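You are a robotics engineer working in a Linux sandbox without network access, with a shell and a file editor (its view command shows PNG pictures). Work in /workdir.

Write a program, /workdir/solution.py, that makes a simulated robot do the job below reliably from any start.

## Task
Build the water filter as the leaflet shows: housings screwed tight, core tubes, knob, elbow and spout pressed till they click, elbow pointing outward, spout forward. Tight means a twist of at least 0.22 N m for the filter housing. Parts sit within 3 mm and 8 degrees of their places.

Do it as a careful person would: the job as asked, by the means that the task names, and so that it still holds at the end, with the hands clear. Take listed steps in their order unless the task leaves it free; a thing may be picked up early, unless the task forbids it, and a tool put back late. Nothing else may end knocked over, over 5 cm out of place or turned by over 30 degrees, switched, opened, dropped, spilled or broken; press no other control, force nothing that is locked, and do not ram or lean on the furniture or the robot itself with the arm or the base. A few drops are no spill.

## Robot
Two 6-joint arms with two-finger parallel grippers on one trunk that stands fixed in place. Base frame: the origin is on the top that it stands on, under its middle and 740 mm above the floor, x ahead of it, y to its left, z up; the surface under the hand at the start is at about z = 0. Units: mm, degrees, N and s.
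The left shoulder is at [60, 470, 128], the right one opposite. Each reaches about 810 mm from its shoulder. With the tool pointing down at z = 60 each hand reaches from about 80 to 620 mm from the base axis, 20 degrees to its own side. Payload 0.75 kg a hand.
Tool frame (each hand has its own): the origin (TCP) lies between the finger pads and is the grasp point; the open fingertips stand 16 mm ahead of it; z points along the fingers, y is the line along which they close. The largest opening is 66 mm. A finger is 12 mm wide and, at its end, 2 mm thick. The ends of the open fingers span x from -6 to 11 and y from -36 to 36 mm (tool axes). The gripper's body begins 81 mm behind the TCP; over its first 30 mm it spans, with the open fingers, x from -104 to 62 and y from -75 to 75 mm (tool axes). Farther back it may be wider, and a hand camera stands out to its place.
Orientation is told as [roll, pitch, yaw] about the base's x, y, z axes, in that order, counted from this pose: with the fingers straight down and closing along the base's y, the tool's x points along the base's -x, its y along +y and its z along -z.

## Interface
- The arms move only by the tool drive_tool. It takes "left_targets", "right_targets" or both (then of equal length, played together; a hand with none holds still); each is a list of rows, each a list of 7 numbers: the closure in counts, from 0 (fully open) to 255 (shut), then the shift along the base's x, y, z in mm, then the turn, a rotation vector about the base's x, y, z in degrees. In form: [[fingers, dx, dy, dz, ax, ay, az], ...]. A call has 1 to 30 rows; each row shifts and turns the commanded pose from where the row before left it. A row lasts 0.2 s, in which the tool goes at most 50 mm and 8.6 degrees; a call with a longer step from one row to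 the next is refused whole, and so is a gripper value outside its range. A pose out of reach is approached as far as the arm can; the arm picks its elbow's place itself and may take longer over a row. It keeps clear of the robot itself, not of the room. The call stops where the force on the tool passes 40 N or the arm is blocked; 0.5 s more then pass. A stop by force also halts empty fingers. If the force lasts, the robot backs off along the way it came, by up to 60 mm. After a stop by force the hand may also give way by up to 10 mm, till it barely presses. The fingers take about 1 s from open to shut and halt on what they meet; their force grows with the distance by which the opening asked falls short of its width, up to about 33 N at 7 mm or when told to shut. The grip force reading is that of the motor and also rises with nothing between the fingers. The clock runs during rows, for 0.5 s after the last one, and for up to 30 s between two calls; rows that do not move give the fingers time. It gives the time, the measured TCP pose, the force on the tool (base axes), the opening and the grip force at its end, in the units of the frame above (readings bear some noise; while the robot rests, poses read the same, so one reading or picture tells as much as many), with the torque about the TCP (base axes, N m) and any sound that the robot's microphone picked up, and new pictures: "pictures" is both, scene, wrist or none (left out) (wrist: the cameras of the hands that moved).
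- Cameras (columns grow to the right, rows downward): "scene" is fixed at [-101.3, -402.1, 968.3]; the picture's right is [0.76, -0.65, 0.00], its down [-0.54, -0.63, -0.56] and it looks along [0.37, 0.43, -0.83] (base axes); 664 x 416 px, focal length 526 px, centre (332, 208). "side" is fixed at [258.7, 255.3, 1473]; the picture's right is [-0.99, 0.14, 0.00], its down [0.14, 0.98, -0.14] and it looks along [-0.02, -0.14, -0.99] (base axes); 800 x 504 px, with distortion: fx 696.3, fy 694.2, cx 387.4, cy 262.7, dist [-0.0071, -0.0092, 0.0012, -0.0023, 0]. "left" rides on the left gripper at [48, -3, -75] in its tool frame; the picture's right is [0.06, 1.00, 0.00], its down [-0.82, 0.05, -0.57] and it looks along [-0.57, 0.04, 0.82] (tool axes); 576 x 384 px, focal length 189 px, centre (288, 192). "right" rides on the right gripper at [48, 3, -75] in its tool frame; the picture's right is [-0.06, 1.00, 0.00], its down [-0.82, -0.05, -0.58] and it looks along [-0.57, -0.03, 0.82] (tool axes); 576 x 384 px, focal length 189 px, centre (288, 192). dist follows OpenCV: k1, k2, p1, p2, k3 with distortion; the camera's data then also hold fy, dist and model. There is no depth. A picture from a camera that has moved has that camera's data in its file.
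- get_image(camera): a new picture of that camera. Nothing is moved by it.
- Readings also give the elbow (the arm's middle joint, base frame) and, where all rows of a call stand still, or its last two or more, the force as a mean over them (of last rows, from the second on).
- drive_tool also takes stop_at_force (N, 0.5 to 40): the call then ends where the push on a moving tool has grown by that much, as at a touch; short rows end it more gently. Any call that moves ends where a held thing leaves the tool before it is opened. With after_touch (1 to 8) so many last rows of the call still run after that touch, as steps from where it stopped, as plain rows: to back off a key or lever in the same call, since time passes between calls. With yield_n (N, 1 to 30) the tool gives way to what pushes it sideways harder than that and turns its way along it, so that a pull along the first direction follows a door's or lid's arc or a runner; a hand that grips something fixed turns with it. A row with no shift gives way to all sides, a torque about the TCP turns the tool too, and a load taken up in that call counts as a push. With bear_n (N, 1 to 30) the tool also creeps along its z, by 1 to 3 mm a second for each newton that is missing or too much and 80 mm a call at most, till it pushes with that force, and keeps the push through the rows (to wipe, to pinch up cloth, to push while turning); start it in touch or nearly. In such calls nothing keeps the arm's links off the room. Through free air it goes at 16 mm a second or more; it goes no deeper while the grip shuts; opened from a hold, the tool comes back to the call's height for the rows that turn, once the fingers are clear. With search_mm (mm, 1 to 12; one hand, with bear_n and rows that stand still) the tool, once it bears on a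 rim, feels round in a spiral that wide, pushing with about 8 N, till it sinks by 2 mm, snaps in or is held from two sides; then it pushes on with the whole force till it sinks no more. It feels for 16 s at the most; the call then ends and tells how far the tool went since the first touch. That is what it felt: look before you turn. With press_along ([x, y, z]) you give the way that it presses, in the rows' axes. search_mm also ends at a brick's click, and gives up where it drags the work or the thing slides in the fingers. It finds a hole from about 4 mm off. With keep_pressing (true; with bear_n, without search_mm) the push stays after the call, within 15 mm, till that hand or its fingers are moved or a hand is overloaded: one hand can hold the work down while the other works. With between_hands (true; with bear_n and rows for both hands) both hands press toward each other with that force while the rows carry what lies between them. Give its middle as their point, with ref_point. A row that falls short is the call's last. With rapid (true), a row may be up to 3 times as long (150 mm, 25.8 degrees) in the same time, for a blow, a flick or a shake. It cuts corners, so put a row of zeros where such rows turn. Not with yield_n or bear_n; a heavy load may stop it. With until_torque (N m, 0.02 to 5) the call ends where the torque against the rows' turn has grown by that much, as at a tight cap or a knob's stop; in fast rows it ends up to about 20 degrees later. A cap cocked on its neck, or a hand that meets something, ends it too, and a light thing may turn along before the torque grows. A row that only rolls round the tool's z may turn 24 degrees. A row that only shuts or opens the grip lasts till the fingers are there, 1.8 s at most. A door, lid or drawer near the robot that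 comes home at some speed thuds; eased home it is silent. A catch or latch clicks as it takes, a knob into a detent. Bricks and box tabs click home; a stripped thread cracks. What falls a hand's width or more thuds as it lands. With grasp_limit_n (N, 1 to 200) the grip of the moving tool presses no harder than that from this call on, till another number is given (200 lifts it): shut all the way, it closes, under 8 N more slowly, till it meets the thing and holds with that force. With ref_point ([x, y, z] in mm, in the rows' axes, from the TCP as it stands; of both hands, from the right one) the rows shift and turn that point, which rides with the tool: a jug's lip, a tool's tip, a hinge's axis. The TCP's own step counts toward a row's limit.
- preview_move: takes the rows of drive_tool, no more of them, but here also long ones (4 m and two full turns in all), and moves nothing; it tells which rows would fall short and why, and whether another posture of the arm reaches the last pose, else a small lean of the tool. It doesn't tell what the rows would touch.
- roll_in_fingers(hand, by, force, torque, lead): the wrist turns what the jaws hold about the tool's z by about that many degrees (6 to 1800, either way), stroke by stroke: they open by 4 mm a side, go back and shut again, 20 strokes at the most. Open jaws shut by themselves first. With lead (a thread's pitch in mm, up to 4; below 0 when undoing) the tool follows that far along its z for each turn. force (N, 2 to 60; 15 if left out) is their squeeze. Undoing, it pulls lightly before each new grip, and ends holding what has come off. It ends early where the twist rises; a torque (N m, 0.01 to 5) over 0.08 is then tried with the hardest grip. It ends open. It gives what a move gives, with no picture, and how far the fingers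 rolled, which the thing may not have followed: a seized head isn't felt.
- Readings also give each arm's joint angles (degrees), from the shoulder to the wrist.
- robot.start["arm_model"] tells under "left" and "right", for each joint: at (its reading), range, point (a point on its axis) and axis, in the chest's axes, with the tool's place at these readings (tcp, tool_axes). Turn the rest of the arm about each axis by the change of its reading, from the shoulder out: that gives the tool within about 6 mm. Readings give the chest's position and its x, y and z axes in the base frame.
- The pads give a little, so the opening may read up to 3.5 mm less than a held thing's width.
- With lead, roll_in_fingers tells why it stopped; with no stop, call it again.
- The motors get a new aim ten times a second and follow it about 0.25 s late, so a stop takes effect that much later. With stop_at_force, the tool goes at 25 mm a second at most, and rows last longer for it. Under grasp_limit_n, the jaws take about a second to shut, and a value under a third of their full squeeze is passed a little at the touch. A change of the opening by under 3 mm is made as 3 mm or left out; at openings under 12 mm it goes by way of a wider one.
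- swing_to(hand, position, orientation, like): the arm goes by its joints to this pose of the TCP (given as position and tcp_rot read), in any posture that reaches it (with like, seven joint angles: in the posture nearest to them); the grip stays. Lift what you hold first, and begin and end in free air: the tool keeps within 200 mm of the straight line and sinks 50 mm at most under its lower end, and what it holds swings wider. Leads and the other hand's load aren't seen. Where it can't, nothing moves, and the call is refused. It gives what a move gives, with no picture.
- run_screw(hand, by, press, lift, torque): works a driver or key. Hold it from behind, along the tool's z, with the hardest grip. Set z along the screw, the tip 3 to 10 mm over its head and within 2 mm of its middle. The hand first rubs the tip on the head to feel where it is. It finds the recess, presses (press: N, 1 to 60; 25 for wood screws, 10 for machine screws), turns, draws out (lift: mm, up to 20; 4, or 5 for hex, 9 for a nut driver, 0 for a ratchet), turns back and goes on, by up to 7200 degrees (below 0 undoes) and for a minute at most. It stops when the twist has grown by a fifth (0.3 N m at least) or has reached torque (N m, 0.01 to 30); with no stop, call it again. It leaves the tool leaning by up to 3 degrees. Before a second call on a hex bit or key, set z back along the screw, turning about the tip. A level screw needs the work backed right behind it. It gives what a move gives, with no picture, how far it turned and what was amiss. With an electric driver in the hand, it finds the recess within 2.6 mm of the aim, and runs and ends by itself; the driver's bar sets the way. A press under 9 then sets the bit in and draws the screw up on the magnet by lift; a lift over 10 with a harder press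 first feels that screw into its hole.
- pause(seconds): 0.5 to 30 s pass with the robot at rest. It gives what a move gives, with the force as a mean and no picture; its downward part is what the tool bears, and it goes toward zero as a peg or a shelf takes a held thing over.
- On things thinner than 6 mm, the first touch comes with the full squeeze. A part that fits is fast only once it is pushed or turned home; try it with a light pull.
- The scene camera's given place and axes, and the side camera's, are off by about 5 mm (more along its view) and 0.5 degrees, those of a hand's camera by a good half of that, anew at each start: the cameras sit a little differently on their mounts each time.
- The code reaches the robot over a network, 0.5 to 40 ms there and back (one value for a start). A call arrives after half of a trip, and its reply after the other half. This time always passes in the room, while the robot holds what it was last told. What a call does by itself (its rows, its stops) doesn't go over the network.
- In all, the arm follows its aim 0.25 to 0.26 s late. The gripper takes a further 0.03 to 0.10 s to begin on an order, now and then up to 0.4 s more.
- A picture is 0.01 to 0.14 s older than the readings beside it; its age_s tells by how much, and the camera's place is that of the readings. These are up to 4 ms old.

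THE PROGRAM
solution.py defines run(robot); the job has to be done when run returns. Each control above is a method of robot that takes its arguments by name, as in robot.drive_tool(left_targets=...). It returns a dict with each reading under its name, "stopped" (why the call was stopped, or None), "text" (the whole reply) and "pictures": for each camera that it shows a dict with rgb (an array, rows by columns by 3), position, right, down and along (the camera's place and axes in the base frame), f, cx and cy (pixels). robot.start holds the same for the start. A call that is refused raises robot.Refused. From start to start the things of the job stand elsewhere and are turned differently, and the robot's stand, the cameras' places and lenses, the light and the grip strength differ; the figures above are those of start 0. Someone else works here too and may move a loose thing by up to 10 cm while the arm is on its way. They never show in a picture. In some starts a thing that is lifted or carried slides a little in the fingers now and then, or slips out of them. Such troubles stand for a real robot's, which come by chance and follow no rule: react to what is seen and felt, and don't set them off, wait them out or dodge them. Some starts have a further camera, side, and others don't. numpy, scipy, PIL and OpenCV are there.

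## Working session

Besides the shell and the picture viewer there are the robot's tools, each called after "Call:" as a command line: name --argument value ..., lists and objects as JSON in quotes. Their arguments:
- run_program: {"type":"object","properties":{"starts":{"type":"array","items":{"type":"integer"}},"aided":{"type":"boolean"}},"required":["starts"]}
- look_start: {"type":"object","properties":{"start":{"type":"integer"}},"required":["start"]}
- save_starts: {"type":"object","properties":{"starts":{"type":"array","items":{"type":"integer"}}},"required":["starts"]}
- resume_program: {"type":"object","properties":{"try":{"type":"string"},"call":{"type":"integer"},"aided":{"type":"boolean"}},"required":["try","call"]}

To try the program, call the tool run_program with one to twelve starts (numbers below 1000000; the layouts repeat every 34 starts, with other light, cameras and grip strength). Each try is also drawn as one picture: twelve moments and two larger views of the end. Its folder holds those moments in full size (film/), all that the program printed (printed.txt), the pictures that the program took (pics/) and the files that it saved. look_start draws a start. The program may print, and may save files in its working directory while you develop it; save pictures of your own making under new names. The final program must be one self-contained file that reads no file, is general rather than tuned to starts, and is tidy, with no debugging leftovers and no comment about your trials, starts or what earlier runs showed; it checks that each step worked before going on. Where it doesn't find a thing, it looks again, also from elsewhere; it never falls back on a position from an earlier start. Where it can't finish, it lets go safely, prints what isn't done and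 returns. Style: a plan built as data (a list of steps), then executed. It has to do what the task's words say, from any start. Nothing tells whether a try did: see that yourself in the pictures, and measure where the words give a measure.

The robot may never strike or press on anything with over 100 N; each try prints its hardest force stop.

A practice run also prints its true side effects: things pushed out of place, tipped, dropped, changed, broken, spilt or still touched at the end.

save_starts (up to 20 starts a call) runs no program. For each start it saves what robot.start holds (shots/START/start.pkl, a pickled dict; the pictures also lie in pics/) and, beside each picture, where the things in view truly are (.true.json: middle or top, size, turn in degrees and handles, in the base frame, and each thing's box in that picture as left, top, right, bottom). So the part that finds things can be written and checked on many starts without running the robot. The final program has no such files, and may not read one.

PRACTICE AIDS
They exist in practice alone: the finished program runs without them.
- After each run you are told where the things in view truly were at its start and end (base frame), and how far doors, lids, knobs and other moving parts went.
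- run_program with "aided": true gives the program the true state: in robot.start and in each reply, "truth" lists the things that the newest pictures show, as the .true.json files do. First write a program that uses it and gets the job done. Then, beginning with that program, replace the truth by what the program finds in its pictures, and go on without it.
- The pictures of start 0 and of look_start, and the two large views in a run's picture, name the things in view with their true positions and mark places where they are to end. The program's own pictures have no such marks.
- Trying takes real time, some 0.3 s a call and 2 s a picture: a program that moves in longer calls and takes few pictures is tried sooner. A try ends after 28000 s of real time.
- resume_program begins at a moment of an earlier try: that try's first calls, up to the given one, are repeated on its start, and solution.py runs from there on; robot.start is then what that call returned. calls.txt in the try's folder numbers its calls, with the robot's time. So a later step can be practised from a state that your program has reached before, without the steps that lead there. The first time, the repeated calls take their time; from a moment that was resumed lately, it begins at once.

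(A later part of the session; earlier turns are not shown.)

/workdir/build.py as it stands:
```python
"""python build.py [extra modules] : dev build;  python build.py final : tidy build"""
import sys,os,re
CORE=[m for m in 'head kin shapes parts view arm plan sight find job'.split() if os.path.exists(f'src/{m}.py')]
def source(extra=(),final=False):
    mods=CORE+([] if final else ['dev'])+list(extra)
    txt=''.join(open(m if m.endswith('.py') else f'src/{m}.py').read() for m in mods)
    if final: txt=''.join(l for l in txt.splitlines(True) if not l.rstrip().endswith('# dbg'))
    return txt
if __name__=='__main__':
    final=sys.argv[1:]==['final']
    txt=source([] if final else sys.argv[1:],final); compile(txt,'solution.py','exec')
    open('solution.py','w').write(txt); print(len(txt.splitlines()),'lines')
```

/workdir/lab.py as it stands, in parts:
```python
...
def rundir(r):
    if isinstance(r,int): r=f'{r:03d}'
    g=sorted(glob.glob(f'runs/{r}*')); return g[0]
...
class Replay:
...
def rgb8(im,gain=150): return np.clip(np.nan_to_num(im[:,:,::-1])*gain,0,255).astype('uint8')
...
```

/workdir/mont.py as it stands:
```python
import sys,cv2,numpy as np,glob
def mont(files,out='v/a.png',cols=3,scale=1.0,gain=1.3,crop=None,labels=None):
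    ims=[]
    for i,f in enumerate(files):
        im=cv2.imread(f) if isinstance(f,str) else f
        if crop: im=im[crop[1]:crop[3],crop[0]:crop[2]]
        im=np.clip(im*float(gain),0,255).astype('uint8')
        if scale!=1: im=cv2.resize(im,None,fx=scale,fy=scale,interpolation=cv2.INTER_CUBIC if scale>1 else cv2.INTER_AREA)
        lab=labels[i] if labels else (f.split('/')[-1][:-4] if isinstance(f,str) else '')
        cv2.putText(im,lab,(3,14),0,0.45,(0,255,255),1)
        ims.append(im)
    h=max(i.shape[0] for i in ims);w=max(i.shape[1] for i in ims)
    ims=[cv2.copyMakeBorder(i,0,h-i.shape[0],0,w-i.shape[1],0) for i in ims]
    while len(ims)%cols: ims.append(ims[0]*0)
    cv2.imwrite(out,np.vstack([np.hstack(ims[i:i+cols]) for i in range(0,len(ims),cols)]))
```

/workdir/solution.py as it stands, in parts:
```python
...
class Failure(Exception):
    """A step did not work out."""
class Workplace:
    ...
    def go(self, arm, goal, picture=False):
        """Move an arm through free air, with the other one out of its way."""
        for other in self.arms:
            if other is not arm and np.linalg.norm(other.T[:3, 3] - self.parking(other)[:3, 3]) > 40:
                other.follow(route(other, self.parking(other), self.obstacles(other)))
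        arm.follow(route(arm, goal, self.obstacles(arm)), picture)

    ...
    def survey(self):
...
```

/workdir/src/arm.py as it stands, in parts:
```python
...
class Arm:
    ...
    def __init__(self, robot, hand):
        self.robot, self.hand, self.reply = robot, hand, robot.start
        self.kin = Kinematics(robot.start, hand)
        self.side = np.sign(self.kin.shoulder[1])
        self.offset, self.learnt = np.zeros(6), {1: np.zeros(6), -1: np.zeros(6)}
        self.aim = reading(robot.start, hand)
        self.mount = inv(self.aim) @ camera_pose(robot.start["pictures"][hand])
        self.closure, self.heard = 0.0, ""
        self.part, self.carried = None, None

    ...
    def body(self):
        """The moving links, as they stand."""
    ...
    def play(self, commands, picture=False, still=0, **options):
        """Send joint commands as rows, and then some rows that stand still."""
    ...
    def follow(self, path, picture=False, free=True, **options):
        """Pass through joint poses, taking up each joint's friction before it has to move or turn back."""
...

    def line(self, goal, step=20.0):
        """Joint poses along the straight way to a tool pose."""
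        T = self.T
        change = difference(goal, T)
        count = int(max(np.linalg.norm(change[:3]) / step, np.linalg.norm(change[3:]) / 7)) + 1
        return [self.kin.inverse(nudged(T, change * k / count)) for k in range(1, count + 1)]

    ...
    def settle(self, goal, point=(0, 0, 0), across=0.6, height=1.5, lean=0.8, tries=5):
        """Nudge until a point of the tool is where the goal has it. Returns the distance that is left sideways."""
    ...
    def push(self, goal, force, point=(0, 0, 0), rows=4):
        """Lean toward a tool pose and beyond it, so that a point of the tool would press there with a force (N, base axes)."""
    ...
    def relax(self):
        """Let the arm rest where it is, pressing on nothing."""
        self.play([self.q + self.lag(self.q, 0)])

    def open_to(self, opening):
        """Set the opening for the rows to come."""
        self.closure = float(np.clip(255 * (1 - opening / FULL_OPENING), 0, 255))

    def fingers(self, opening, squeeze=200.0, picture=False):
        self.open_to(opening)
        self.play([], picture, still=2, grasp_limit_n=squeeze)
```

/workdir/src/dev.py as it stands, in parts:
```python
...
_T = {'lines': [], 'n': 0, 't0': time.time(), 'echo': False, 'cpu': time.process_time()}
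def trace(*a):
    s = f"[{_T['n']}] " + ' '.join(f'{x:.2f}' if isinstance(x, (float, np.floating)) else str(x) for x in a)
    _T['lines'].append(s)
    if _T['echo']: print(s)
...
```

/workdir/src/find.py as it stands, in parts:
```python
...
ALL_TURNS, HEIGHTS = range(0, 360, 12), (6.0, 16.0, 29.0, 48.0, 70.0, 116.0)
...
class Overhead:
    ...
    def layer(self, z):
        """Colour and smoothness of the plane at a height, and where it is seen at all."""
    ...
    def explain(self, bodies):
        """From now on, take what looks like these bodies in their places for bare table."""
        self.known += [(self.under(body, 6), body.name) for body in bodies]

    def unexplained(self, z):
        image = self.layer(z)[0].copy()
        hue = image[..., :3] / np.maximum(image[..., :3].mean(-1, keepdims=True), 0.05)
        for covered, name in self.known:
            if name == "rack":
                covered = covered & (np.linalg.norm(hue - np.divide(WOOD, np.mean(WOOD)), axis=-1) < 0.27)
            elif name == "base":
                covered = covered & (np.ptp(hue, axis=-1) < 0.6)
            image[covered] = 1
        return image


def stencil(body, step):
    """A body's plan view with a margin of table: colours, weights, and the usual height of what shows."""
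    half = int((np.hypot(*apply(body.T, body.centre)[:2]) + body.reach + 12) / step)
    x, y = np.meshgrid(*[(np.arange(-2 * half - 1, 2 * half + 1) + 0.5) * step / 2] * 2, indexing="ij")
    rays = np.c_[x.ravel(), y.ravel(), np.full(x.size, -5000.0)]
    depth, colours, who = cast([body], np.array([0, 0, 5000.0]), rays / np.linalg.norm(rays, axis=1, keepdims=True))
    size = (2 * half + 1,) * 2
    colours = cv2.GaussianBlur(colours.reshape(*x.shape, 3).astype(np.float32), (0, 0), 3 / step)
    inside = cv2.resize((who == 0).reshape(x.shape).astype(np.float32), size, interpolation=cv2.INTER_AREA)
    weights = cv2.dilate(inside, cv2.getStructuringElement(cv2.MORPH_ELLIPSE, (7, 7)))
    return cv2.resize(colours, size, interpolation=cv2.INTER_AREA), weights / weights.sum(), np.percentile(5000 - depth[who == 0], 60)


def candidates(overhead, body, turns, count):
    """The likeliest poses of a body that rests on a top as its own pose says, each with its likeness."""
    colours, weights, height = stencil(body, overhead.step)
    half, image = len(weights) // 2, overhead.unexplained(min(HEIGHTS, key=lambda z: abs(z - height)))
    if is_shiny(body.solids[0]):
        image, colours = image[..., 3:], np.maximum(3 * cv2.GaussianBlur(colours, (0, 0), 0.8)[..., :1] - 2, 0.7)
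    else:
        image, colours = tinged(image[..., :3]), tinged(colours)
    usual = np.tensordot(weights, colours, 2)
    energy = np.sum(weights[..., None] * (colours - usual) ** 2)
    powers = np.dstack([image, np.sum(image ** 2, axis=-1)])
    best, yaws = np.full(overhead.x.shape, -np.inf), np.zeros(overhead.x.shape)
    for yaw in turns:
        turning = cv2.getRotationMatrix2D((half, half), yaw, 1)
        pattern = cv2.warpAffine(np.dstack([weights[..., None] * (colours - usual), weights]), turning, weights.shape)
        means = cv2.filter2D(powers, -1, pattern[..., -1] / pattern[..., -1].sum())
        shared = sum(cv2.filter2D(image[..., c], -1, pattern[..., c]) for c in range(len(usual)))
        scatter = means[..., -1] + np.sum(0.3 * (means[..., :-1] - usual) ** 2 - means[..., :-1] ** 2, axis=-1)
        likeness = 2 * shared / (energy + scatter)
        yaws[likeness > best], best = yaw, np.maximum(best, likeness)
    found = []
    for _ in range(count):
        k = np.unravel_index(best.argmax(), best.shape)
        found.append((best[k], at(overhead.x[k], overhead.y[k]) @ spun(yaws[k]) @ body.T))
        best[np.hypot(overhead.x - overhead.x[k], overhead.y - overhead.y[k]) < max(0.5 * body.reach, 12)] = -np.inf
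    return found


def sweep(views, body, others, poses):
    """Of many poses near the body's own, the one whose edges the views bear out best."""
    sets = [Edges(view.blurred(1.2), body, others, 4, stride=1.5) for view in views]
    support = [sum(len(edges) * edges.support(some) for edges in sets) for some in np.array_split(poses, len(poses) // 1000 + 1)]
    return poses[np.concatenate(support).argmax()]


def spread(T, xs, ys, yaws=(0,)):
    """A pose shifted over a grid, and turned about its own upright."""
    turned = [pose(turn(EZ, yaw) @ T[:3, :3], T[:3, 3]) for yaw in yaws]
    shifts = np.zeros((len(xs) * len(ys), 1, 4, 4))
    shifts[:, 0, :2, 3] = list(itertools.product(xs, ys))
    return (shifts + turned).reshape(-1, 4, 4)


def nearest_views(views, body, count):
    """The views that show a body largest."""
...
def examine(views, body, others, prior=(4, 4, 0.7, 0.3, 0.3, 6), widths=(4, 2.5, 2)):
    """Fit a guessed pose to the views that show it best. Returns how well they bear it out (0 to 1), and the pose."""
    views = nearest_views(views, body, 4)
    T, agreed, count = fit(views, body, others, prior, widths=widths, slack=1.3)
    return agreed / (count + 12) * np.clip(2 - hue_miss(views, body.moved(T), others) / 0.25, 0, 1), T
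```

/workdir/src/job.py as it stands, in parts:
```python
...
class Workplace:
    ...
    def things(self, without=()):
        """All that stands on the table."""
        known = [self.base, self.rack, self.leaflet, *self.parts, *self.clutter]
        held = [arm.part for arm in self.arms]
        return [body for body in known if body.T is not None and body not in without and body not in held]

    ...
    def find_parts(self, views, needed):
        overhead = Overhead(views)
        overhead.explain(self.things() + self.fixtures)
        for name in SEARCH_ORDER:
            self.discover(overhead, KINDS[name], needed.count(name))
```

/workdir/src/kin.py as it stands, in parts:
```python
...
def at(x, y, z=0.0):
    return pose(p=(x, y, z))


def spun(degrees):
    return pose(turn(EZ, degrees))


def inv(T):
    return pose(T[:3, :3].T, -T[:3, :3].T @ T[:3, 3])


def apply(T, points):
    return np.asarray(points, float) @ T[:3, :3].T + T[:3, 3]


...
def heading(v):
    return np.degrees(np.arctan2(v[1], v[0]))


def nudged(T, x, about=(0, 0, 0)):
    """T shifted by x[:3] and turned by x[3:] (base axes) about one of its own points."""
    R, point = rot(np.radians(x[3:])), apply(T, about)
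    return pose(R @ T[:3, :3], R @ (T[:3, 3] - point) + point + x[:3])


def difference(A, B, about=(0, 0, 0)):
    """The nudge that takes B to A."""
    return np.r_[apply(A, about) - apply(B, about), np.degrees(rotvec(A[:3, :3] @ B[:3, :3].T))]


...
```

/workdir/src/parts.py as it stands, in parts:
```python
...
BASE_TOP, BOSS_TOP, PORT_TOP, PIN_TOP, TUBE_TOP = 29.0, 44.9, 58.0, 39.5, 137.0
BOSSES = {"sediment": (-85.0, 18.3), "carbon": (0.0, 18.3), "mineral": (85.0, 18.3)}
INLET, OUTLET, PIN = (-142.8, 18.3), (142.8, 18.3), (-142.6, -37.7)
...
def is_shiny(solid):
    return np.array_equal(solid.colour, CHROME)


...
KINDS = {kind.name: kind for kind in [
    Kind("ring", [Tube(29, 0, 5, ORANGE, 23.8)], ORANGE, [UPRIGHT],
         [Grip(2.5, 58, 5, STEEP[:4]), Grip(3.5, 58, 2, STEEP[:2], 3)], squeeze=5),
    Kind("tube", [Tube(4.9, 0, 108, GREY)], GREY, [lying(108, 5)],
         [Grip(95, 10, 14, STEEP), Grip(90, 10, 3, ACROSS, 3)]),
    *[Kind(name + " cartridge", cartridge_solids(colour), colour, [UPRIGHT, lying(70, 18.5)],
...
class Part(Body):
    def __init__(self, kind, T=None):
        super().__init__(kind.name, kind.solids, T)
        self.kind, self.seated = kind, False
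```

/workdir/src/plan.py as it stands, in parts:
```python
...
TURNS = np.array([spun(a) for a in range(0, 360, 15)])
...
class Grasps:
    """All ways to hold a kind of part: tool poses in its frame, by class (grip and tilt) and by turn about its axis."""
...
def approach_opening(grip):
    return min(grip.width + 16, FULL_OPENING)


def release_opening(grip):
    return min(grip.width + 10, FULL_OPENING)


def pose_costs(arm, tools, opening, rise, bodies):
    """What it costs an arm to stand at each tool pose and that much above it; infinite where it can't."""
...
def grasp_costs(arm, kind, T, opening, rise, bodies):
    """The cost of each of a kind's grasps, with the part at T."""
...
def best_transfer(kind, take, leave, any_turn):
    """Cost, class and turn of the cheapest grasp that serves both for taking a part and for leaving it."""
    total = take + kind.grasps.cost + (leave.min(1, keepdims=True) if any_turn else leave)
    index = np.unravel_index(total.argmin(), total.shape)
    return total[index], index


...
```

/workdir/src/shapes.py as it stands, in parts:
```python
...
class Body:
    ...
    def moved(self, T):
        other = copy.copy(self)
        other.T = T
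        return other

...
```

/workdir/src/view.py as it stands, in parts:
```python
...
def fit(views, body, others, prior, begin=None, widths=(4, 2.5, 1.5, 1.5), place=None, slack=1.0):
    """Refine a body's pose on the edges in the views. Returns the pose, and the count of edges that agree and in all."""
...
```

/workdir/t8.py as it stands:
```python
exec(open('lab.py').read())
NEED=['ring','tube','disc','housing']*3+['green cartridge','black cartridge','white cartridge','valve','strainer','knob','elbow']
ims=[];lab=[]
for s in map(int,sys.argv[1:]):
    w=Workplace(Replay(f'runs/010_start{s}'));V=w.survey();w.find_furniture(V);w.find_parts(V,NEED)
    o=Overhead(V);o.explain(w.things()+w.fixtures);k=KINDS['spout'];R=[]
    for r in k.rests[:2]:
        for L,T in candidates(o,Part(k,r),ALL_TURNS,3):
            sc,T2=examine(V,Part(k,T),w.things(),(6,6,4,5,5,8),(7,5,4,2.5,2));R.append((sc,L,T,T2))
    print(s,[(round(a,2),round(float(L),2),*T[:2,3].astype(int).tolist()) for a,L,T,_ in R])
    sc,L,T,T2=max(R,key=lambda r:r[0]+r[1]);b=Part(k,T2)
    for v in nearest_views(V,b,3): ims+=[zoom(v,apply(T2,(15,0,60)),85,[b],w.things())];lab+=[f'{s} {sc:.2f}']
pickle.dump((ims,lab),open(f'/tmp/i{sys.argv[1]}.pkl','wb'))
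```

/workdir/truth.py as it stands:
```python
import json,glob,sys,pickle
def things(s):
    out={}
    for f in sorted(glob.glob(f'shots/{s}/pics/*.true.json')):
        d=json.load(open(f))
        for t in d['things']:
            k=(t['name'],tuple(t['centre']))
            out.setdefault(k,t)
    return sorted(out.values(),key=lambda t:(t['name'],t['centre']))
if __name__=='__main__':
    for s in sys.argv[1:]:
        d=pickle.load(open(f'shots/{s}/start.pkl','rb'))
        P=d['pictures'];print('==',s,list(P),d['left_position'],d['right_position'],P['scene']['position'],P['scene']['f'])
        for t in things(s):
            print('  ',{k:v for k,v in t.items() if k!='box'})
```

View /workdir/v/a.png

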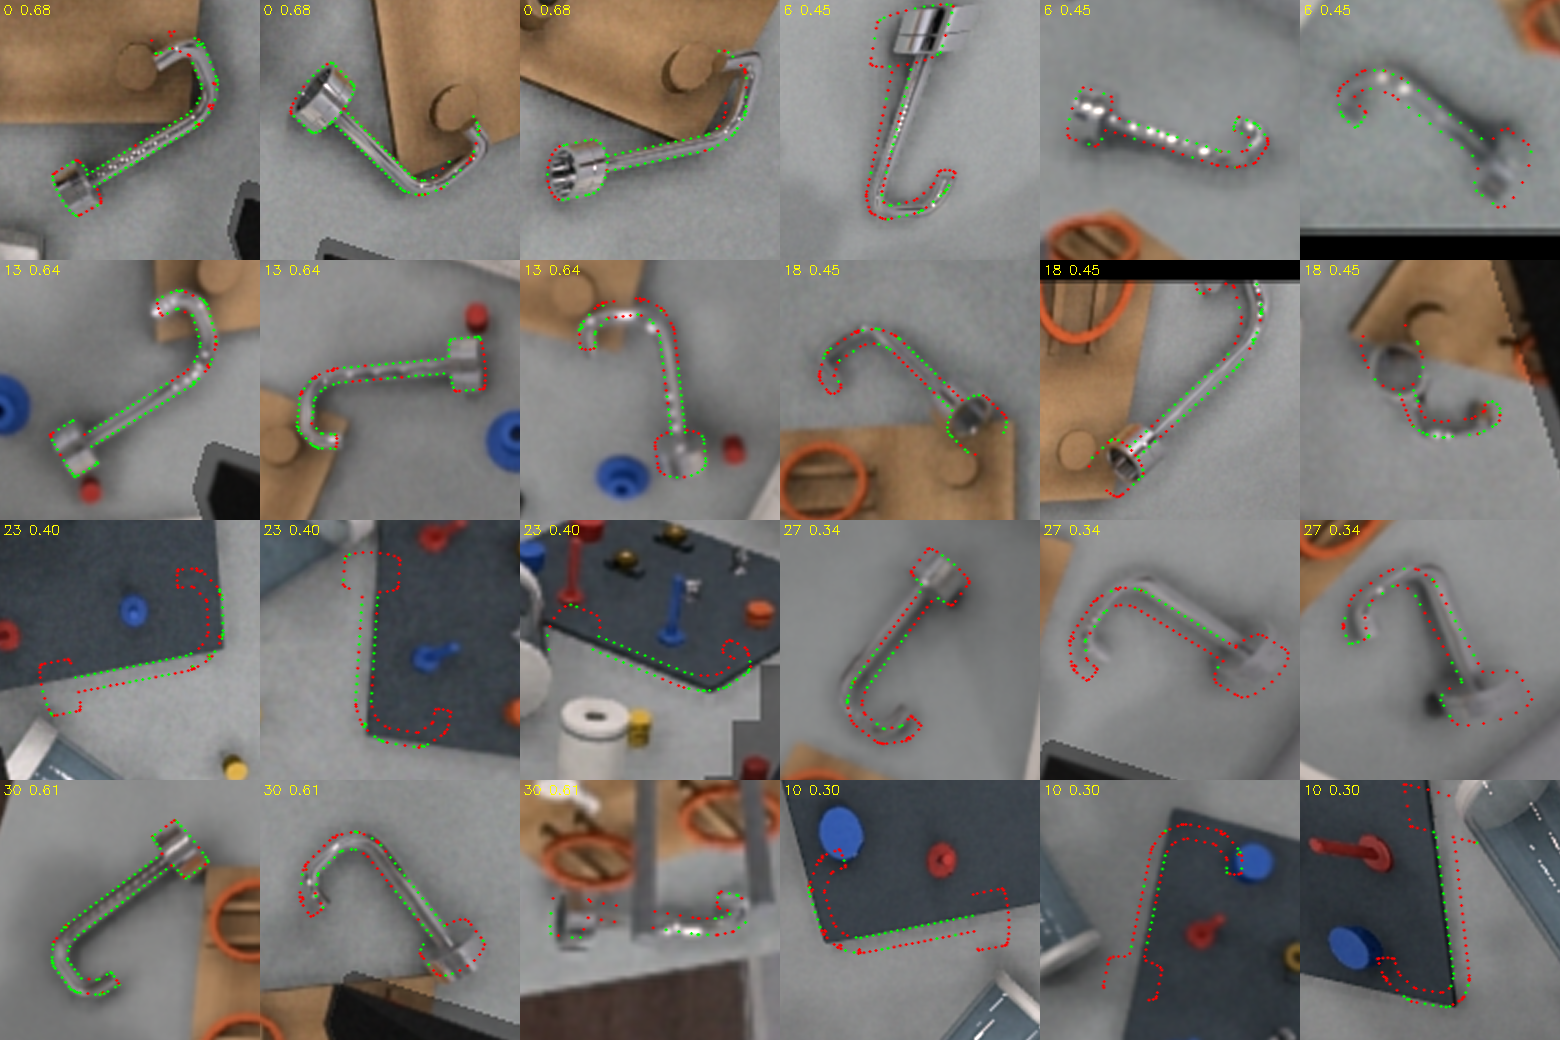

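```bash
cd /workdir; python - <<'E'
s=open('src/find.py').read()
s=s.replace('''    def unexplained(self, z):''','''    def explain_surroundings(self):
        """From now on, pass over all wide areas that are darker than the table."""
        dark = (self.layer(HEIGHTS[0])[0][..., :3].mean(-1) < 0.62).astype(np.uint8)
        disc = {mm: cv2.getStructuringElement(cv2.MORPH_ELLIPSE, (int(mm / self.step) | 1,) * 2) for mm in (36, 70)}
        wide = cv2.morphologyEx(cv2.blur(255 * dark, (int(30 / self.step),) * 2) // 150, cv2.MORPH_OPEN, disc[70])
        self.known.append((cv2.dilate(wide, disc[36]) > 0, "surroundings"))

    def unexplained(self, z):''')
s=s.replace("np.maximum(3 * cv2.GaussianBlur(colours, (0, 0), 0.8)[..., :1] - 2, 0.7)","np.maximum(4 * cv2.GaussianBlur(colours, (0, 0), 1.4)[..., :1] - 3, 0.7)")
s=s.replace("cv2.getStructuringElement(cv2.MORPH_ELLIPSE, (7, 7))","cv2.getStructuringElement(cv2.MORPH_ELLIPSE, (11, 11) if is_shiny(body.solids[0]) else (7, 7))")
open('src/find.py','w').write(s)
s=open('src/job.py').read()
s=s.replace("        overhead.explain(self.things() + self.fixtures)\n","        overhead.explain(self.things() + self.fixtures)\n        overhead.explain_surroundings()\n")
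open('src/job.py','w').write(s)
s=open('t8.py').read()
s=s.replace("o.explain(w.things()+w.fixtures);","o.explain(w.things()+w.fixtures);o.explain_surroundings();").replace("round(a,2)","round(float(a),2)")
s=s.replace("    for v in nearest_views(V,b,3)","    ims.append(rgb8((np.repeat(o.unexplained(16.)[...,3:],3,-1)-.65)*4)[::-1,::-1].copy());lab.append(str(s))\n    for v in []")
open('t8.py','w').write(s)
E
python t8.py 0 6 13 18 > /tmp/a & python t8.py 23 27 30 10 > /tmp/b; wait; cat /tmp/a /tmp/b; python -c "
from mont import *;import pickle
a,b=pickle.load(open('/tmp/i0.pkl','rb')),pickle.load(open('/tmp/i23.pkl','rb'));mont(a[0]+b[0],labels=a[1]+b[1],cols=4,gain=1,scale=.7)"
```

```text
0 [(0.68, 0.67, 378, 220), (0.0, 0.52, 723, 229), (0.0, 0.46, 723, 87), (0.0, 0.52, 711, 229), (0.49, 0.49, 378, 220), (0.0, 0.45, 711, 87)]
6 [(0.59, 0.64, 541, 432), (0.32, 0.55, 285, 552), (0.05, 0.47, 518, 631), (0.12, 0.52, 185, 555), (0.26, 0.5, 521, 217), (0.22, 0.48, 245, 552)]
13 [(0.65, 0.66, 475, 122), (0.0, 0.45, 677, 247), (0.26, 0.45, 604, -297), (0.28, 0.47, 577, -215), (0.0, 0.47, 718, 263), (0.45, 0.47, 472, 122)]
18 [(0.45, 0.61, 527, 327), (0.31, 0.52, 151, 618), (0.25, 0.47, 310, 605), (0.25, 0.54, 285, 605), (0.39, 0.5, 176, 404), (0.25, 0.46, 297, 607)]
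23 [(0.39, 0.64, 358, 423), (0.17, 0.52, 37, 657), (0.33, 0.5, 519, -157), (0.0, 0.52, 37, 657), (0.43, 0.5, 519, -35), (0.02, 0.5, 726, 251)]
27 [(0.32, 0.69, 668, 326), (0.11, 0.55, -24, -110), (0.13, 0.46, 677, 550), (0.15, 0.55, -35, -110), (0.32, 0.45, 592, 550), (0.06, 0.44, 706, 251)]
30 [(0.57, 0.61, 511, 425), (0.0, 0.51, 732, 245), (0.19, 0.47, 701, 652), (0.03, 0.52, 730, 242), (0.18, 0.47, 237, 555), (0.22, 0.43, 280, 555)]
10 [(0.29, 0.51, 509, 185), (0.34, 0.5, 252, 655), (0.28, 0.5, -37, 657), (0.27, 0.5, 252, 657), (0.28, 0.5, 525, -227), (0.17, 0.5, -37, 657)]
```

View /workdir/v/a.png

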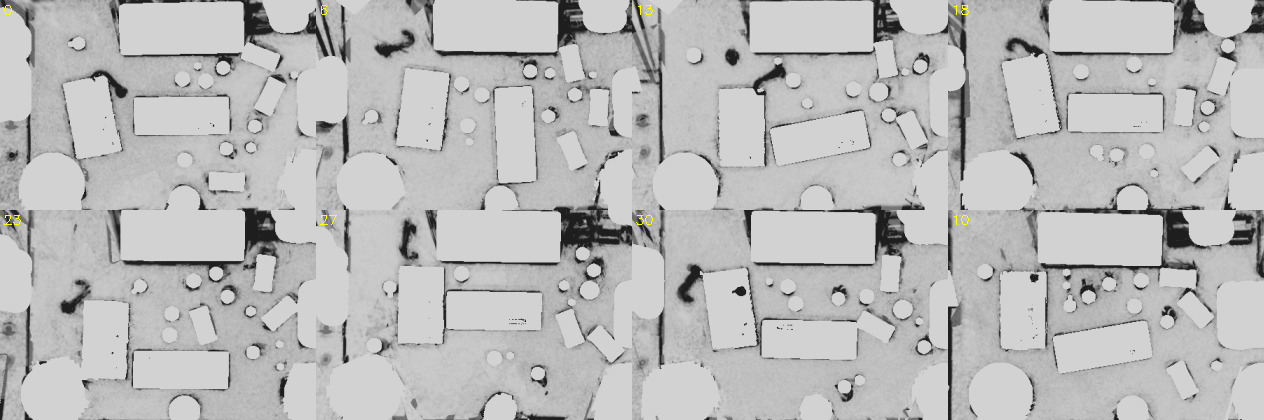

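```bash
cd /workdir; git init -q . 2>/dev/null; printf 'runs\nshots\nv\n*.pkl\npics\nstart0\nold\n__pycache__\n' > .gitignore; mv src/job.py src/place.py; sed -i "s/sight find job'/sight find place job steps'/" build.py
cat > src/job.py <<'E'


# ---------------------------------------------------------------- handling the parts

TAKE_RISE = 45.0


@dataclass
class Step:
    """One part to fit. Heights are those of its lower end: where it first engages, where it is let go, where it ends."""
    what: str
    kind: str
    place: tuple
    rim: float
    release: float
    seat: float
    fasten: str = "lay"
    pointing: float = None

    def pose(self, height):
        return at(*self.place, height) @ spun(self.pointing or 0.0)


@dataclass
class Transfer:
    """A way to take a part, and where to stand it up first if it can't go straight to its place."""
    cost: float
    arm: Arm = None
    part: Part = None
    grasp: tuple = None
    stopover: np.ndarray = None


class Job(Workplace):
    def __init__(self, robot):
        super().__init__(robot)
        for kind in KINDS.values():
            kind.grasps = Grasps(kind)

    def loose(self, name):
        return [part for part in self.parts if part.name == name and part.seat is None]

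    def choose(self, step):
        """The easiest way to get a part of the step's kind to its place."""
        kind, options = KINDS[step.kind], [Transfer(np.inf)]
        target, rise = self.base.T @ step.pose(step.release), step.rim - step.release + 12
        leave = {arm: grasp_costs(arm, kind, target, release_opening, rise, self.things() + self.fixtures) for arm in self.arms}
        for part in self.loose(step.kind):
            others = self.things([part]) + self.fixtures
            take = {arm: grasp_costs(arm, kind, part.T, approach_opening, TAKE_RISE, others) for arm in self.arms}
            for arm in self.arms:
                cost, grasp = best_transfer(kind, take[arm], leave[arm], kind.round)
                options.append(Transfer(cost, arm, part, grasp))
        best = min(options, key=lambda option: option.cost)
        if not np.isfinite(best.cost):
            raise Failure(f"no way to bring the {step.kind} to its place")
        trace("choose", step.what, best.arm.hand, best.cost, kind.grasps.classes[best.grasp[0]][1], best.grasp, best.part.T[:3, 3])  # dbg
        return best

    def confirm(self, view, part, reach):
        """Refine a loose part's pose in a close view; false if it is not there."""
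        others, shifts = self.things([part]), np.linspace(-reach, reach, 2 * int(reach / 1.3) + 1)
        yaws = (0,) if part.kind.round and part.T[2, 2] > 0.9 else (-8, -4, 0, 4, 8)
        guess = part.moved(sweep([view], part, others, spread(part.T, shifts, shifts, yaws)))
        score, T = examine([view], guess, others, (3, 3, 0.7, 0.3, 0.3, 5), (4, 2.5, 1.5, 1.5))
        trace("confirm", part.name, score, difference(T, part.T, part.centre))  # dbg
        if score > 0.45:
            part.T = T
        return score > 0.45

    def take(self, transfer):
        arm, part, kind = transfer.arm, transfer.part, transfer.part.kind
        grip, tool = kind.grasps.classes[transfer.grasp[0]][0], kind.grasps.tools[transfer.grasp]
        arm.open_to(approach_opening(grip))
        self.go(arm, at(0, 0, TAKE_RISE) @ part.T @ tool, picture=True)
        if not self.confirm(self.view(arm.hand, arm.reply), part, 16):
            raise Failure(f"the {part.name} is not where it was")
        above = at(0, 0, grip.depth + 8) @ part.T @ tool
        arm.follow(arm.line(above) + arm.line(part.T @ tool, 8, above), picture=True)
        self.confirm(self.view(arm.hand, arm.reply), part, 4)
        arm.settle(part.T @ tool, across=1.3, height=1.2, lean=1.5, tries=3)
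        before = part.T
        arm.fingers(0, kind.squeeze)
        trace("gripped", arm.width, arm.reply[arm.hand + "_gripper_force"], difference(part.T @ tool, arm.T))  # dbg
        arm.part, arm.grip, arm.carried = part, grip, inv(arm.T) @ before
        arm.carried[1, 3] -= apply(arm.carried, (0, 0, grip.height))[1]
        arm.follow(arm.line(at(0, 0, TAKE_RISE) @ arm.T, 10), picture=True, free=False)
        self.see_held(arm, self.view(arm.hand, arm.reply))

    def see_held(self, arm, view):
        """Measure how a part sits in the fingers."""
        part, pivot = arm.part, (0, 0, arm.grip.height)
        prior = np.array([2.5, 0.7, 1.0, 0.7, 3.0, 0.5 if part.kind.round else 4.0])
        T, agreed, count = fit([view], part.moved(arm.T @ arm.carried), self.things(), prior, widths=(7, 4, 2.5, 1.5, 1.5),
                               place=lambda x: arm.T @ nudged(arm.carried, x, pivot))
        trace("held", part.name, arm.width, int(agreed), count, difference(inv(arm.T) @ T, arm.carried, pivot))  # dbg
        arm.carried = inv(arm.T) @ T

    def see_base(self, arm, view):
        """The base's pose as an arm's camera shows it from where that arm is."""
        held = [arm.part.moved(arm.T @ arm.carried)] if arm.part else []
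        T, agreed, count = fit([view], self.base, self.things([self.base]) + held, (4, 4, 2, 0.5, 0.5, 1.5), widths=(7, 4, 2.5, 1.5, 1.5))
        trace("base", int(agreed), count, difference(T, self.base.T))  # dbg
        self.base.T = at(*T[:2, 3]) @ spun(heading(T[:3, 0]))
        for part in self.parts:
            if part.seat is not None:
                part.T = self.base.T @ part.seat
        return T

    def best_turn(self, arm, target, rise):
        """The turn about its own axis with which a held part is most easily left at a pose."""
        turns = TURNS if arm.part.kind.round else TURNS[:1]
        costs = pose_costs(arm, target @ turns @ inv(arm.carried), release_opening(arm.grip), rise, self.things() + self.fixtures)
        trace("turn", costs.argmin(), costs.min())  # dbg
        if not np.isfinite(costs.min()):
            raise Failure(f"the {arm.part.name} sits badly in the fingers")
        return turns[costs.argmin()]

    def bring(self, arm, step):
        """Carry the held part to just above its place. Returns the tool pose that has it at a given height."""
        turning = self.best_turn(arm, self.base.T @ step.pose(step.release + 1), step.rim - step.release + 12)
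        base = self.base.T

        def tool(height):
            return base @ step.pose(height) @ turning @ inv(arm.carried)

        self.go(arm, tool(step.rim + 12), picture=True)
        view = self.view(arm.hand, arm.reply)
        self.see_held(arm, view)
        base = self.see_base(arm, view)
        arm.follow(arm.line(tool(step.rim + 3.5), 4))
        arm.settle(tool(step.rim + 3), arm.carried[:3, 3], across=0.5)
        return tool

    def let_go(self, arm, rise):
        arm.relax()
        arm.part.T = arm.T @ arm.carried
        arm.fingers(release_opening(arm.grip))
        arm.part = None
        arm.follow(arm.line(at(0, 0, rise) @ arm.T, 12), picture=True)
E
cat > src/steps.py <<'E'


# ---------------------------------------------------------------- the plan

CARTRIDGES = {"sediment": "white cartridge", "carbon": "black cartridge", "mineral": "green cartridge"}

PLAN = [
    *[Step(f"{name} seal ring", "ring", boss, BOSS_TOP, 31, BASE_TOP) for name, boss in BOSSES.items()],
    *[Step(f"{name} core tube", "tube", boss, BOSS_TOP, BASE_TOP, BASE_TOP, "click") for name, boss in BOSSES.items()],
    *[Step(f"{name} cartridge", CARTRIDGES[name], boss, TUBE_TOP, BOSS_TOP, BOSS_TOP) for name, boss in BOSSES.items()],
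    *[Step(f"{name} top disc", "disc", boss, TUBE_TOP, 115, 115) for name, boss in BOSSES.items()],
    *[Step(f"{name} housing", "housing", boss, TUBE_TOP, 40, 34, "screw") for name, boss in BOSSES.items()],
    Step("inlet strainer", "strainer", INLET, PORT_TOP, 48, 41),
    Step("check valve", "valve", OUTLET, PORT_TOP, 48, 41),
    Step("knob", "knob", PIN, PIN_TOP, 31, 31, "click"),
    Step("elbow", "elbow", INLET, PORT_TOP, 47, 47, "click", 180.0),
    Step("spout", "spout", OUTLET, PORT_TOP, 47, 47, "click", -90.0),
]
E
python - <<'E'
s=open('src/parts.py').read()
s=s.replace("self.kind, self.seated = kind, False","self.kind, self.seat = kind, None")
open('src/parts.py','w').write(s)
s=open('src/arm.py').read()
s=s.replace('''    def line(self, goal, step=20.0):
        """Joint poses along the straight way to a tool pose."""
        T = self.T
''','''    def line(self, goal, step=20.0, start=None):
        """Joint poses along the straight way to a tool pose."""
        T = self.T if start is None else start
''')
s=s.replace("self.part, self.carried = None, None","self.part, self.grip, self.carried = None, None, None")
open('src/arm.py','w').write(s)
E
cat > x2.py <<'E'
def height(job,arm,step,tool):
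    e=difference(arm.T,tool(0),arm.carried[:3,3]); return e
def main(robot):
    job=Job(robot); V=job.survey(); job.find_furniture(V); job.find_parts(V,[s.kind for s in PLAN])
    variant=int(abs(robot.start['left_position'][0])*10)%3
    todo=[PLAN[i] for i in (0,1,3,4,6,9,15,17,18)]
    for n,step in enumerate(todo):
      try:
        KINDS['ring'].squeeze=(2,6)[n%2]
        tr=job.choose(step);arm=tr.arm;job.take(tr);tool=job.bring(arm,step);tip=arm.carried[:3,3]
        arm.follow(arm.line(tool(step.rim-6),3),free=False);trace('enter',height(job,arm,step,tool),step.rim-6)
        if height(job,arm,step,tool)[2]<step.rim-3:
            arm.follow(arm.line(tool(step.release),8),picture=True,free=False);trace('down',height(job,arm,step,tool))
        for F in ((4,8) if step.fasten=='lay' else (5,10,18,26,34)):
            try: arm.push(tool(min(height(job,arm,step,tool)[2],step.rim)-1),np.array([0,0,-F]),tip)
            except Interrupted: break
            finally: trace('push',F,height(job,arm,step,tool),arm.reply[arm.hand+'_contact_force'],arm.width,[l for l in arm.reply['text'].split('\n') if not l.startswith(('left','right','chest','t:'))])
        arm.play([],True,still=1);job.see_held(arm,job.view(arm.hand,arm.reply));z=height(job,arm,step,tool)[2]
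        part=arm.part;job.let_go(arm,35);part.seat=step.pose(step.seat)
        v=job.view(arm.hand,arm.reply);B=job.see_base(arm,v);sc,T=examine([v],part.moved(B@step.pose(z)),job.things([part]),(2,2,4,2,2,5),(7,4,2.5,1.5))
        trace('placed',step.what,sc,difference(inv(B)@T,step.pose(0)));print(_T['lines'][-1])
      except (Failure,Interrupted) as e:
        print(step.what,'FAIL',e)
        if any(a.part for a in job.arms): break
E
python build.py x2.py; cat > rp.py <<'E'
"""python rp.py rundir xN.py : replay offline"""
exec(open('lab.py').read())
if len(sys.argv)>2: exec(open(sys.argv[2]).read())
_T['echo']=True
try: main(Replay(rundir(sys.argv[1])))
except Done: pass
E
python rp.py 010_start0 x2.py | tail -3; cat > t9.py <<'E'
exec(open('lab.py').read())
for s in (0,6,10,13,18,23,27,30):
    j=Job(Replay(f'runs/010_start{s}'));V=j.survey();j.find_furniture(V);j.find_parts(V,[s.kind for s in PLAN]);out=[];t0=time.time()
    for st in PLAN:
        try: tr=j.choose(st);tr.part.seat=st.pose(st.seat);tr.part.T=j.base.T@tr.part.seat;out.append(f"{st.kind[:3]}:{tr.arm.hand[0]}{tr.cost:.1f}/{tr.part.kind.grasps.classes[tr.grasp[0]][1]}")
        except Failure:
            out.append(st.kind[:3]+':X')
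            for p in j.loose(st.kind)[:1]: p.seat=st.pose(st.seat);p.T=j.base.T@p.seat
    print(s,round(time.time()-t0),' '.join(out),flush=True)
E
python t9.py
```

```text
1601 lines
[28] discover elbow [(0.62, 564, 383, 16)] [0.06 0.   0.62 0.  ]
[28] discover spout [(0.68, 435, 290, 15), (0.49, 459, 263, 14)] [0.21 0.18 0.18 0.17 0.19 0.18 0.18 0.16 0.14 0.12 0.11 0.14 0.14 0.14 0.15 0.14 0.16 0.18 0.68 0.08 0.   0.24 0.   0.49 0.   0.24 0.32 0.15 0.16 0.07]
[28] choose sediment seal ring left 3.88 0 (np.int64(7), np.int64(2)) [293.21 374.17  17.27]
0 2 rin:l3.9/0 rin:l3.9/0 rin:l4.5/10 tub:l0.0/0 tub:l0.0/0 tub:l0.7/20 whi:r1.9/30 bla:r0.2/10 gre:r0.0/0 dis:l0.3/0 dis:r0.6/10 dis:r0.8/10 hou:r4.6/45 hou:r6.1/-60 hou:r6.7/-75 str:X val:X kno:r2.7/-30 elb:l0.3/10 spo:X
6 3 rin:l3.9/0 rin:l3.9/0 rin:l4.1/0 tub:l0.0/0 tub:l0.0/0 tub:l0.2/10 whi:r0.0/0 bla:r0.0/0 gre:r0.1/0 dis:l0.3/0 dis:l0.5/0 dis:l0.6/10 hou:r6.1/45 hou:r6.9/45 hou:r9.7/90 str:X val:X kno:r0.6/10 elb:l0.5/10 spo:X
10 2 rin:l3.9/0 rin:l4.0/0 rin:l4.0/0 tub:l0.0/0 tub:l0.0/0 tub:l0.0/0 whi:l1.5/30 bla:l0.0/0 gre:l0.0/0 dis:l0.3/0 dis:l0.6/10 dis:r0.6/10 hou:r5.7/45 hou:r7.2/-75 hou:r7.2/75 str:X val:X kno:r5.9/50 elb:l0.6/10 spo:l0.5/-10
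13 2 rin:l3.9/0 rin:l3.9/0 rin:l4.3/10 tub:l0.0/0 tub:l0.0/0 tub:l0.7/20 whi:r0.7/20 bla:r0.0/0 gre:r0.0/0 dis:l0.3/0 dis:r0.3/0 dis:l1.2/20 hou:r1.5/30 hou:r7.1/-60 hou:X str:X val:X kno:l0.7/10 elb:X spo:X
18 2 rin:l3.9/0 rin:l3.9/0 rin:l4.1/0 tub:l0.0/0 tub:l0.0/0 tub:l0.2/10 whi:l0.0/0 bla:r1.2/20 gre:r0.2/10 dis:l0.3/0 dis:l0.3/0 dis:r1.2/20 hou:r4.5/45 hou:r4.9/45 hou:r5.8/-30 str:X val:X kno:r4.4/-40 elb:l0.5/10 spo:X
23 2 rin:l3.9/0 rin:l3.9/0 rin:l4.0/0 tub:l0.2/10 tub:l0.0/0 tub:l0.0/0 whi:r0.0/0 bla:r0.2/10 gre:r0.7/20 dis:r0.3/0 dis:l0.3/0 dis:r0.8/10 hou:r5.0/-30 hou:r5.7/-60 hou:l7.3/-60 str:X val:X kno:r0.6/10 elb:X spo:X
27 2 rin:l3.9/0 rin:l3.9/0 rin:l5.7/-10 tub:l0.0/0 tub:l0.2/10 tub:l1.0/20 whi:r3.2/40 bla:l0.7/20 gre:r0.2/0 dis:l0.3/0 dis:l0.6/10 dis:l1.9/20 hou:r4.9/45 hou:r5.3/45 hou:r5.6/60 str:X val:X kno:r3.8/-40 elb:l2.4/20 spo:X
30 2 rin:l3.9/0 rin:l3.9/0 rin:l4.0/0 tub:l0.2/10 tub:l0.0/0 tub:l0.0/0 whi:r0.0/0 bla:r0.2/10 gre:l0.2/10 dis:r0.3/0 dis:l0.3/0 dis:l0.3/0 hou:r0.0/0 hou:r5.8/-60 hou:r8.3/-75 str:X val:X kno:r0.7/-10 elb:X spo:l8.9/-60
```

```bash
cd /workdir; sed -i 's/PORT_TOP, 48, 41/PORT_TOP, 50, 41/' src/steps.py; python build.py x2.py; git add -A >/dev/null; git commit -qm wip
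```

```text
1601 linesbash: git: command not found
bash: git: command not found
```

Call:
run_program --starts '[0,6,18]'

```text
start 0: the program ran to its end; ended at 312 s after 152 calls; force stops 2, the hardest at 40 N; side effects: none; picture: runs/011_start0/film.png
truly, at the start (base frame, mm): filter base middle [308.0, 10.0, 29.0], turned -90.0 degrees; seal ring middle [205.0, 358.0, 19.0], turned -80.0 degrees; white cartridge middle [268.0, -252.0, 35.0], turned 70.0 degrees; top disc middle [431.0, -78.0, 8.0], turned -8.0 degrees; seal ring middle [298.0, 375.0, 19.0], turned -80.0 degrees; black cartridge middle [478.0, -140.0, 35.0], turned 0.0 degrees; top disc middle [150.0, -1.0, 8.0], turned 37.0 degrees; seal ring middle [392.0, 391.0, 19.0], turned -80.0 degrees; green cartridge middle [189.0, -149.0, 35.0], turned 152.0 degrees; top disc middle [440.0, 6.0, 8.0], turned 3.0 degrees; inlet strainer middle [451.0, -393.0, 9.0], turned -61.0 degrees; check valve middle [485.0, -49.0, 9.0], turned 33.0 degrees; core tube middle [205.0, 269.0, 62.0], turned -80.0 degrees; filter housing middle [71.0, -149.0, 28.0], turned -92.0 degrees; core tube middle [260.0, 279.0, 62.0], turned -80.0 degrees; filter housing middle [376.0, -306.0, 28.0], turned -26.0 degrees
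truly, at the end (base frame, mm): filter base middle [308.0, 17.0, 29.0], turned -90.0 degrees; seal ring middle [205.0, 358.0, 19.0], turned -80.0 degrees; white cartridge middle [328.0, 97.0, 79.0], turned 53.0 degrees; top disc middle [431.0, -78.0, 8.0], turned -8.0 degrees; seal ring middle [325.0, 101.0, 31.0], turned -91.0 degrees; black cartridge middle [478.0, -140.0, 35.0], turned 0.0 degrees; top disc middle [327.0, 102.0, 122.0], turned 52.0 degrees; seal ring middle [320.0, 16.0, 41.0], turned -98.0 degrees; green cartridge middle [189.0, -149.0, 35.0], turned 152.0 degrees; top disc middle [440.0, 6.0, 8.0], turned 3.0 degrees; inlet strainer middle [451.0, -393.0, 9.0], turned -61.0 degrees; check valve middle [485.0, -49.0, 9.0], turned 33.0 degrees; core tube middle [205.0, 269.0, 62.0], turned -80.0 degrees; filter housing middle [71.0, -149.0, 28.0], turned -92.0 degrees; core tube middle [260.0, 279.0, 62.0], turned -80.0 degrees; filter housing middle [376.0, -306.0, 28.0], turned -26.0 degrees
[45] placed sediment seal ring 0.88 [ 0.18  1.28 27.67 -0.61  1.86 -0.09]
[59] placed carbon seal ring 0.00 [ 0.63  0.62 28.94  0.55  0.67 -0.23]
sediment core tube FAIL the tube is not where it was
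carbon core tube FAIL the tube is not where it was
[83] placed sediment cartridge 0.68 [ 3.53  1.98 46.03  0.38  1.67  0.41]
[103] placed sediment top disc 0.74 [  0.23   0.53 114.42   0.32  -0.43  -0.01]
inlet strainer FAIL no way to bring the strainer to its place
[127] placed knob 0.78 [ 0.07  0.14 29.18  0.02  0.04 -0.  ]
[152] placed elbow 0.62 [-0.27 -0.73 50.72 -1.32 -0.09 -0.28]
calls 152 real 379 cpu 22

start 6: the program ran to its end; ended at 411 s after 218 calls; force stops 4, the hardest at 44 N; side effects: none; picture: runs/011_start6/film.png
truly, at the start (base frame, mm): filter base middle [236.0, -53.0, 29.0], turned 2.0 degrees; seal ring middle [243.0, 334.0, 19.0], turned -98.0 degrees; white cartridge middle [301.0, -172.0, 35.0], turned 84.0 degrees; top disc middle [270.0, 116.0, 8.0], turned 55.0 degrees; seal ring middle [337.0, 321.0, 19.0], turned -98.0 degrees; black cartridge middle [462.0, -108.0, 35.0], turned -110.0 degrees; top disc middle [419.0, 137.0, 8.0], turned -82.0 degrees; seal ring middle [432.0, 308.0, 19.0], turned -98.0 degrees; green cartridge middle [379.0, -266.0, 35.0], turned -138.0 degrees; top disc middle [379.0, 64.0, 8.0], turned -23.0 degrees; inlet strainer middle [213.0, 111.0, 9.0], turned 54.0 degrees; check valve middle [449.0, -332.0, 9.0], turned -163.0 degrees; core tube middle [217.0, 250.0, 62.0], turned -98.0 degrees; filter housing middle [177.0, -258.0, 28.0], turned -158.0 degrees; core tube middle [271.0, 242.0, 62.0], turned -98.0 degrees; filter housing middle [333.0, -352.0, 28.0], turned 176.0 degrees
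truly, at the end (base frame, mm): filter base middle [235.0, -44.0, 29.0], turned 2.0 degrees; seal ring middle [243.0, 334.0, 19.0], turned -98.0 degrees; white cartridge middle [151.0, -45.0, 79.0], turned 124.0 degrees; top disc middle [152.0, -40.0, 122.0], turned 27.0 degrees; seal ring middle [234.0, -28.0, 40.0], turned -110.0 degrees; black cartridge middle [462.0, -108.0, 35.0], turned -110.0 degrees; top disc middle [419.0, 137.0, 8.0], turned -82.0 degrees; seal ring middle [430.0, 311.0, 19.0], turned -100.0 degrees; green cartridge middle [379.0, -266.0, 35.0], turned -138.0 degrees; top disc middle [379.0, 64.0, 8.0], turned -23.0 degrees; inlet strainer middle [126.0, -49.0, 36.0], turned -134.0 degrees; check valve middle [449.0, -332.0, 9.0], turned -163.0 degrees; core tube middle [125.0, 27.0, 29.0], turned -101.0 degrees; filter housing middle [177.0, -258.0, 28.0], turned -158.0 degrees; core tube middle [271.0, 243.0, 62.0], turned -98.0 degrees; filter housing middle [333.0, -352.0, 28.0], turned 176.0 degrees
[51] placed sediment seal ring 0.00 [-0.58  0.94 37.49  0.13 -0.66 -0.03]
[71] placed carbon seal ring 0.31 [-0.01  0.79 30.57  0.22  0.68 -0.14]
[93] placed sediment core tube 0.11 [ -0.32   0.   -36.18  -0.61   0.15   0.02]
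[116] placed carbon core tube 0.15 [  0.22  -0.14 -35.25   0.54   0.03  -0.03]
[132] placed sediment cartridge 0.77 [ 1.45 -0.29 45.42  1.56 -1.36 -0.03]
[155] placed sediment top disc 0.70 [  0.93   2.12 113.82  -0.37  -0.41   0.03]
[176] placed inlet strainer 0.50 [ 0.02  0.34 52.82 -0.05 -0.16  0.  ]
[194] placed knob 0.56 [ 0.08 -4.71 27.32 -0.26  0.72 -0.11]
[218] placed elbow 0.21 [ 3.42 -0.22 52.56 -0.52  0.56 -1.64]
calls 218 real 482 cpu 23

start 18: the program ran to its end; ended at 131 s after 48 calls; force stops 0; side effects: none; picture: runs/011_start18/film.png
truly, at the start (base frame, mm): filter base middle [314.0, 58.0, 29.0], turned -90.0 degrees; seal ring middle [276.0, 385.0, 19.0], turned -79.0 degrees; white cartridge middle [164.0, 53.0, 35.0], turned -14.0 degrees; top disc middle [461.0, 181.0, 8.0], turned -93.0 degrees; seal ring middle [369.0, 404.0, 19.0], turned -79.0 degrees; black cartridge middle [333.0, -272.0, 35.0], turned 154.0 degrees; top disc middle [488.0, -8.0, 8.0], turned -14.0 degrees; seal ring middle [462.0, 423.0, 19.0], turned -79.0 degrees; green cartridge middle [554.0, -345.0, 35.0], turned -55.0 degrees; top disc middle [177.0, -55.0, 8.0], turned 146.0 degrees; inlet strainer middle [98.0, -81.0, 9.0], turned 36.0 degrees; check valve middle [425.0, -72.0, 9.0], turned 69.0 degrees; core tube middle [279.0, 297.0, 62.0], turned -79.0 degrees; filter housing middle [334.0, -190.0, 28.0], turned 174.0 degrees; core tube middle [333.0, 308.0, 62.0], turned -79.0 degrees; filter housing middle [133.0, -246.0, 28.0], turned 131.0 degrees
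truly, at the end (base frame, mm): filter base middle [314.0, 58.0, 29.0], turned -90.0 degrees; seal ring middle [276.0, 385.0, 19.0], turned -78.0 degrees; white cartridge middle [164.0, 53.0, 35.0], turned -14.0 degrees; top disc middle [461.0, 181.0, 8.0], turned -93.0 degrees; seal ring middle [333.0, 143.0, 38.0], turned -82.0 degrees; black cartridge middle [333.0, -272.0, 35.0], turned 154.0 degrees; top disc middle [488.0, -8.0, 8.0], turned -14.0 degrees; seal ring middle [463.0, 423.0, 19.0], turned -81.0 degrees; green cartridge middle [554.0, -345.0, 35.0], turned -55.0 degrees; top disc middle [177.0, -55.0, 8.0], turned 146.0 degrees; inlet strainer middle [98.0, -81.0, 9.0], turned 36.0 degrees; check valve middle [425.0, -72.0, 9.0], turned 69.0 degrees; core tube middle [279.0, 296.0, 62.0], turned -78.0 degrees; filter housing middle [334.0, -190.0, 28.0], turned 174.0 degrees; core tube middle [333.0, 308.0, 62.0], turned -78.0 degrees; filter housing middle [133.0, -246.0, 28.0], turned 131.0 degrees
[43] placed sediment seal ring 0.80 [ 0.52  0.57 35.04 -0.99 -2.93 -0.73]
carbon seal ring FAIL stopped in row 5 (left hand): the held thing left the tool; the commanded pose is now the measured one
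calls 48 real 129 cpu 21
```

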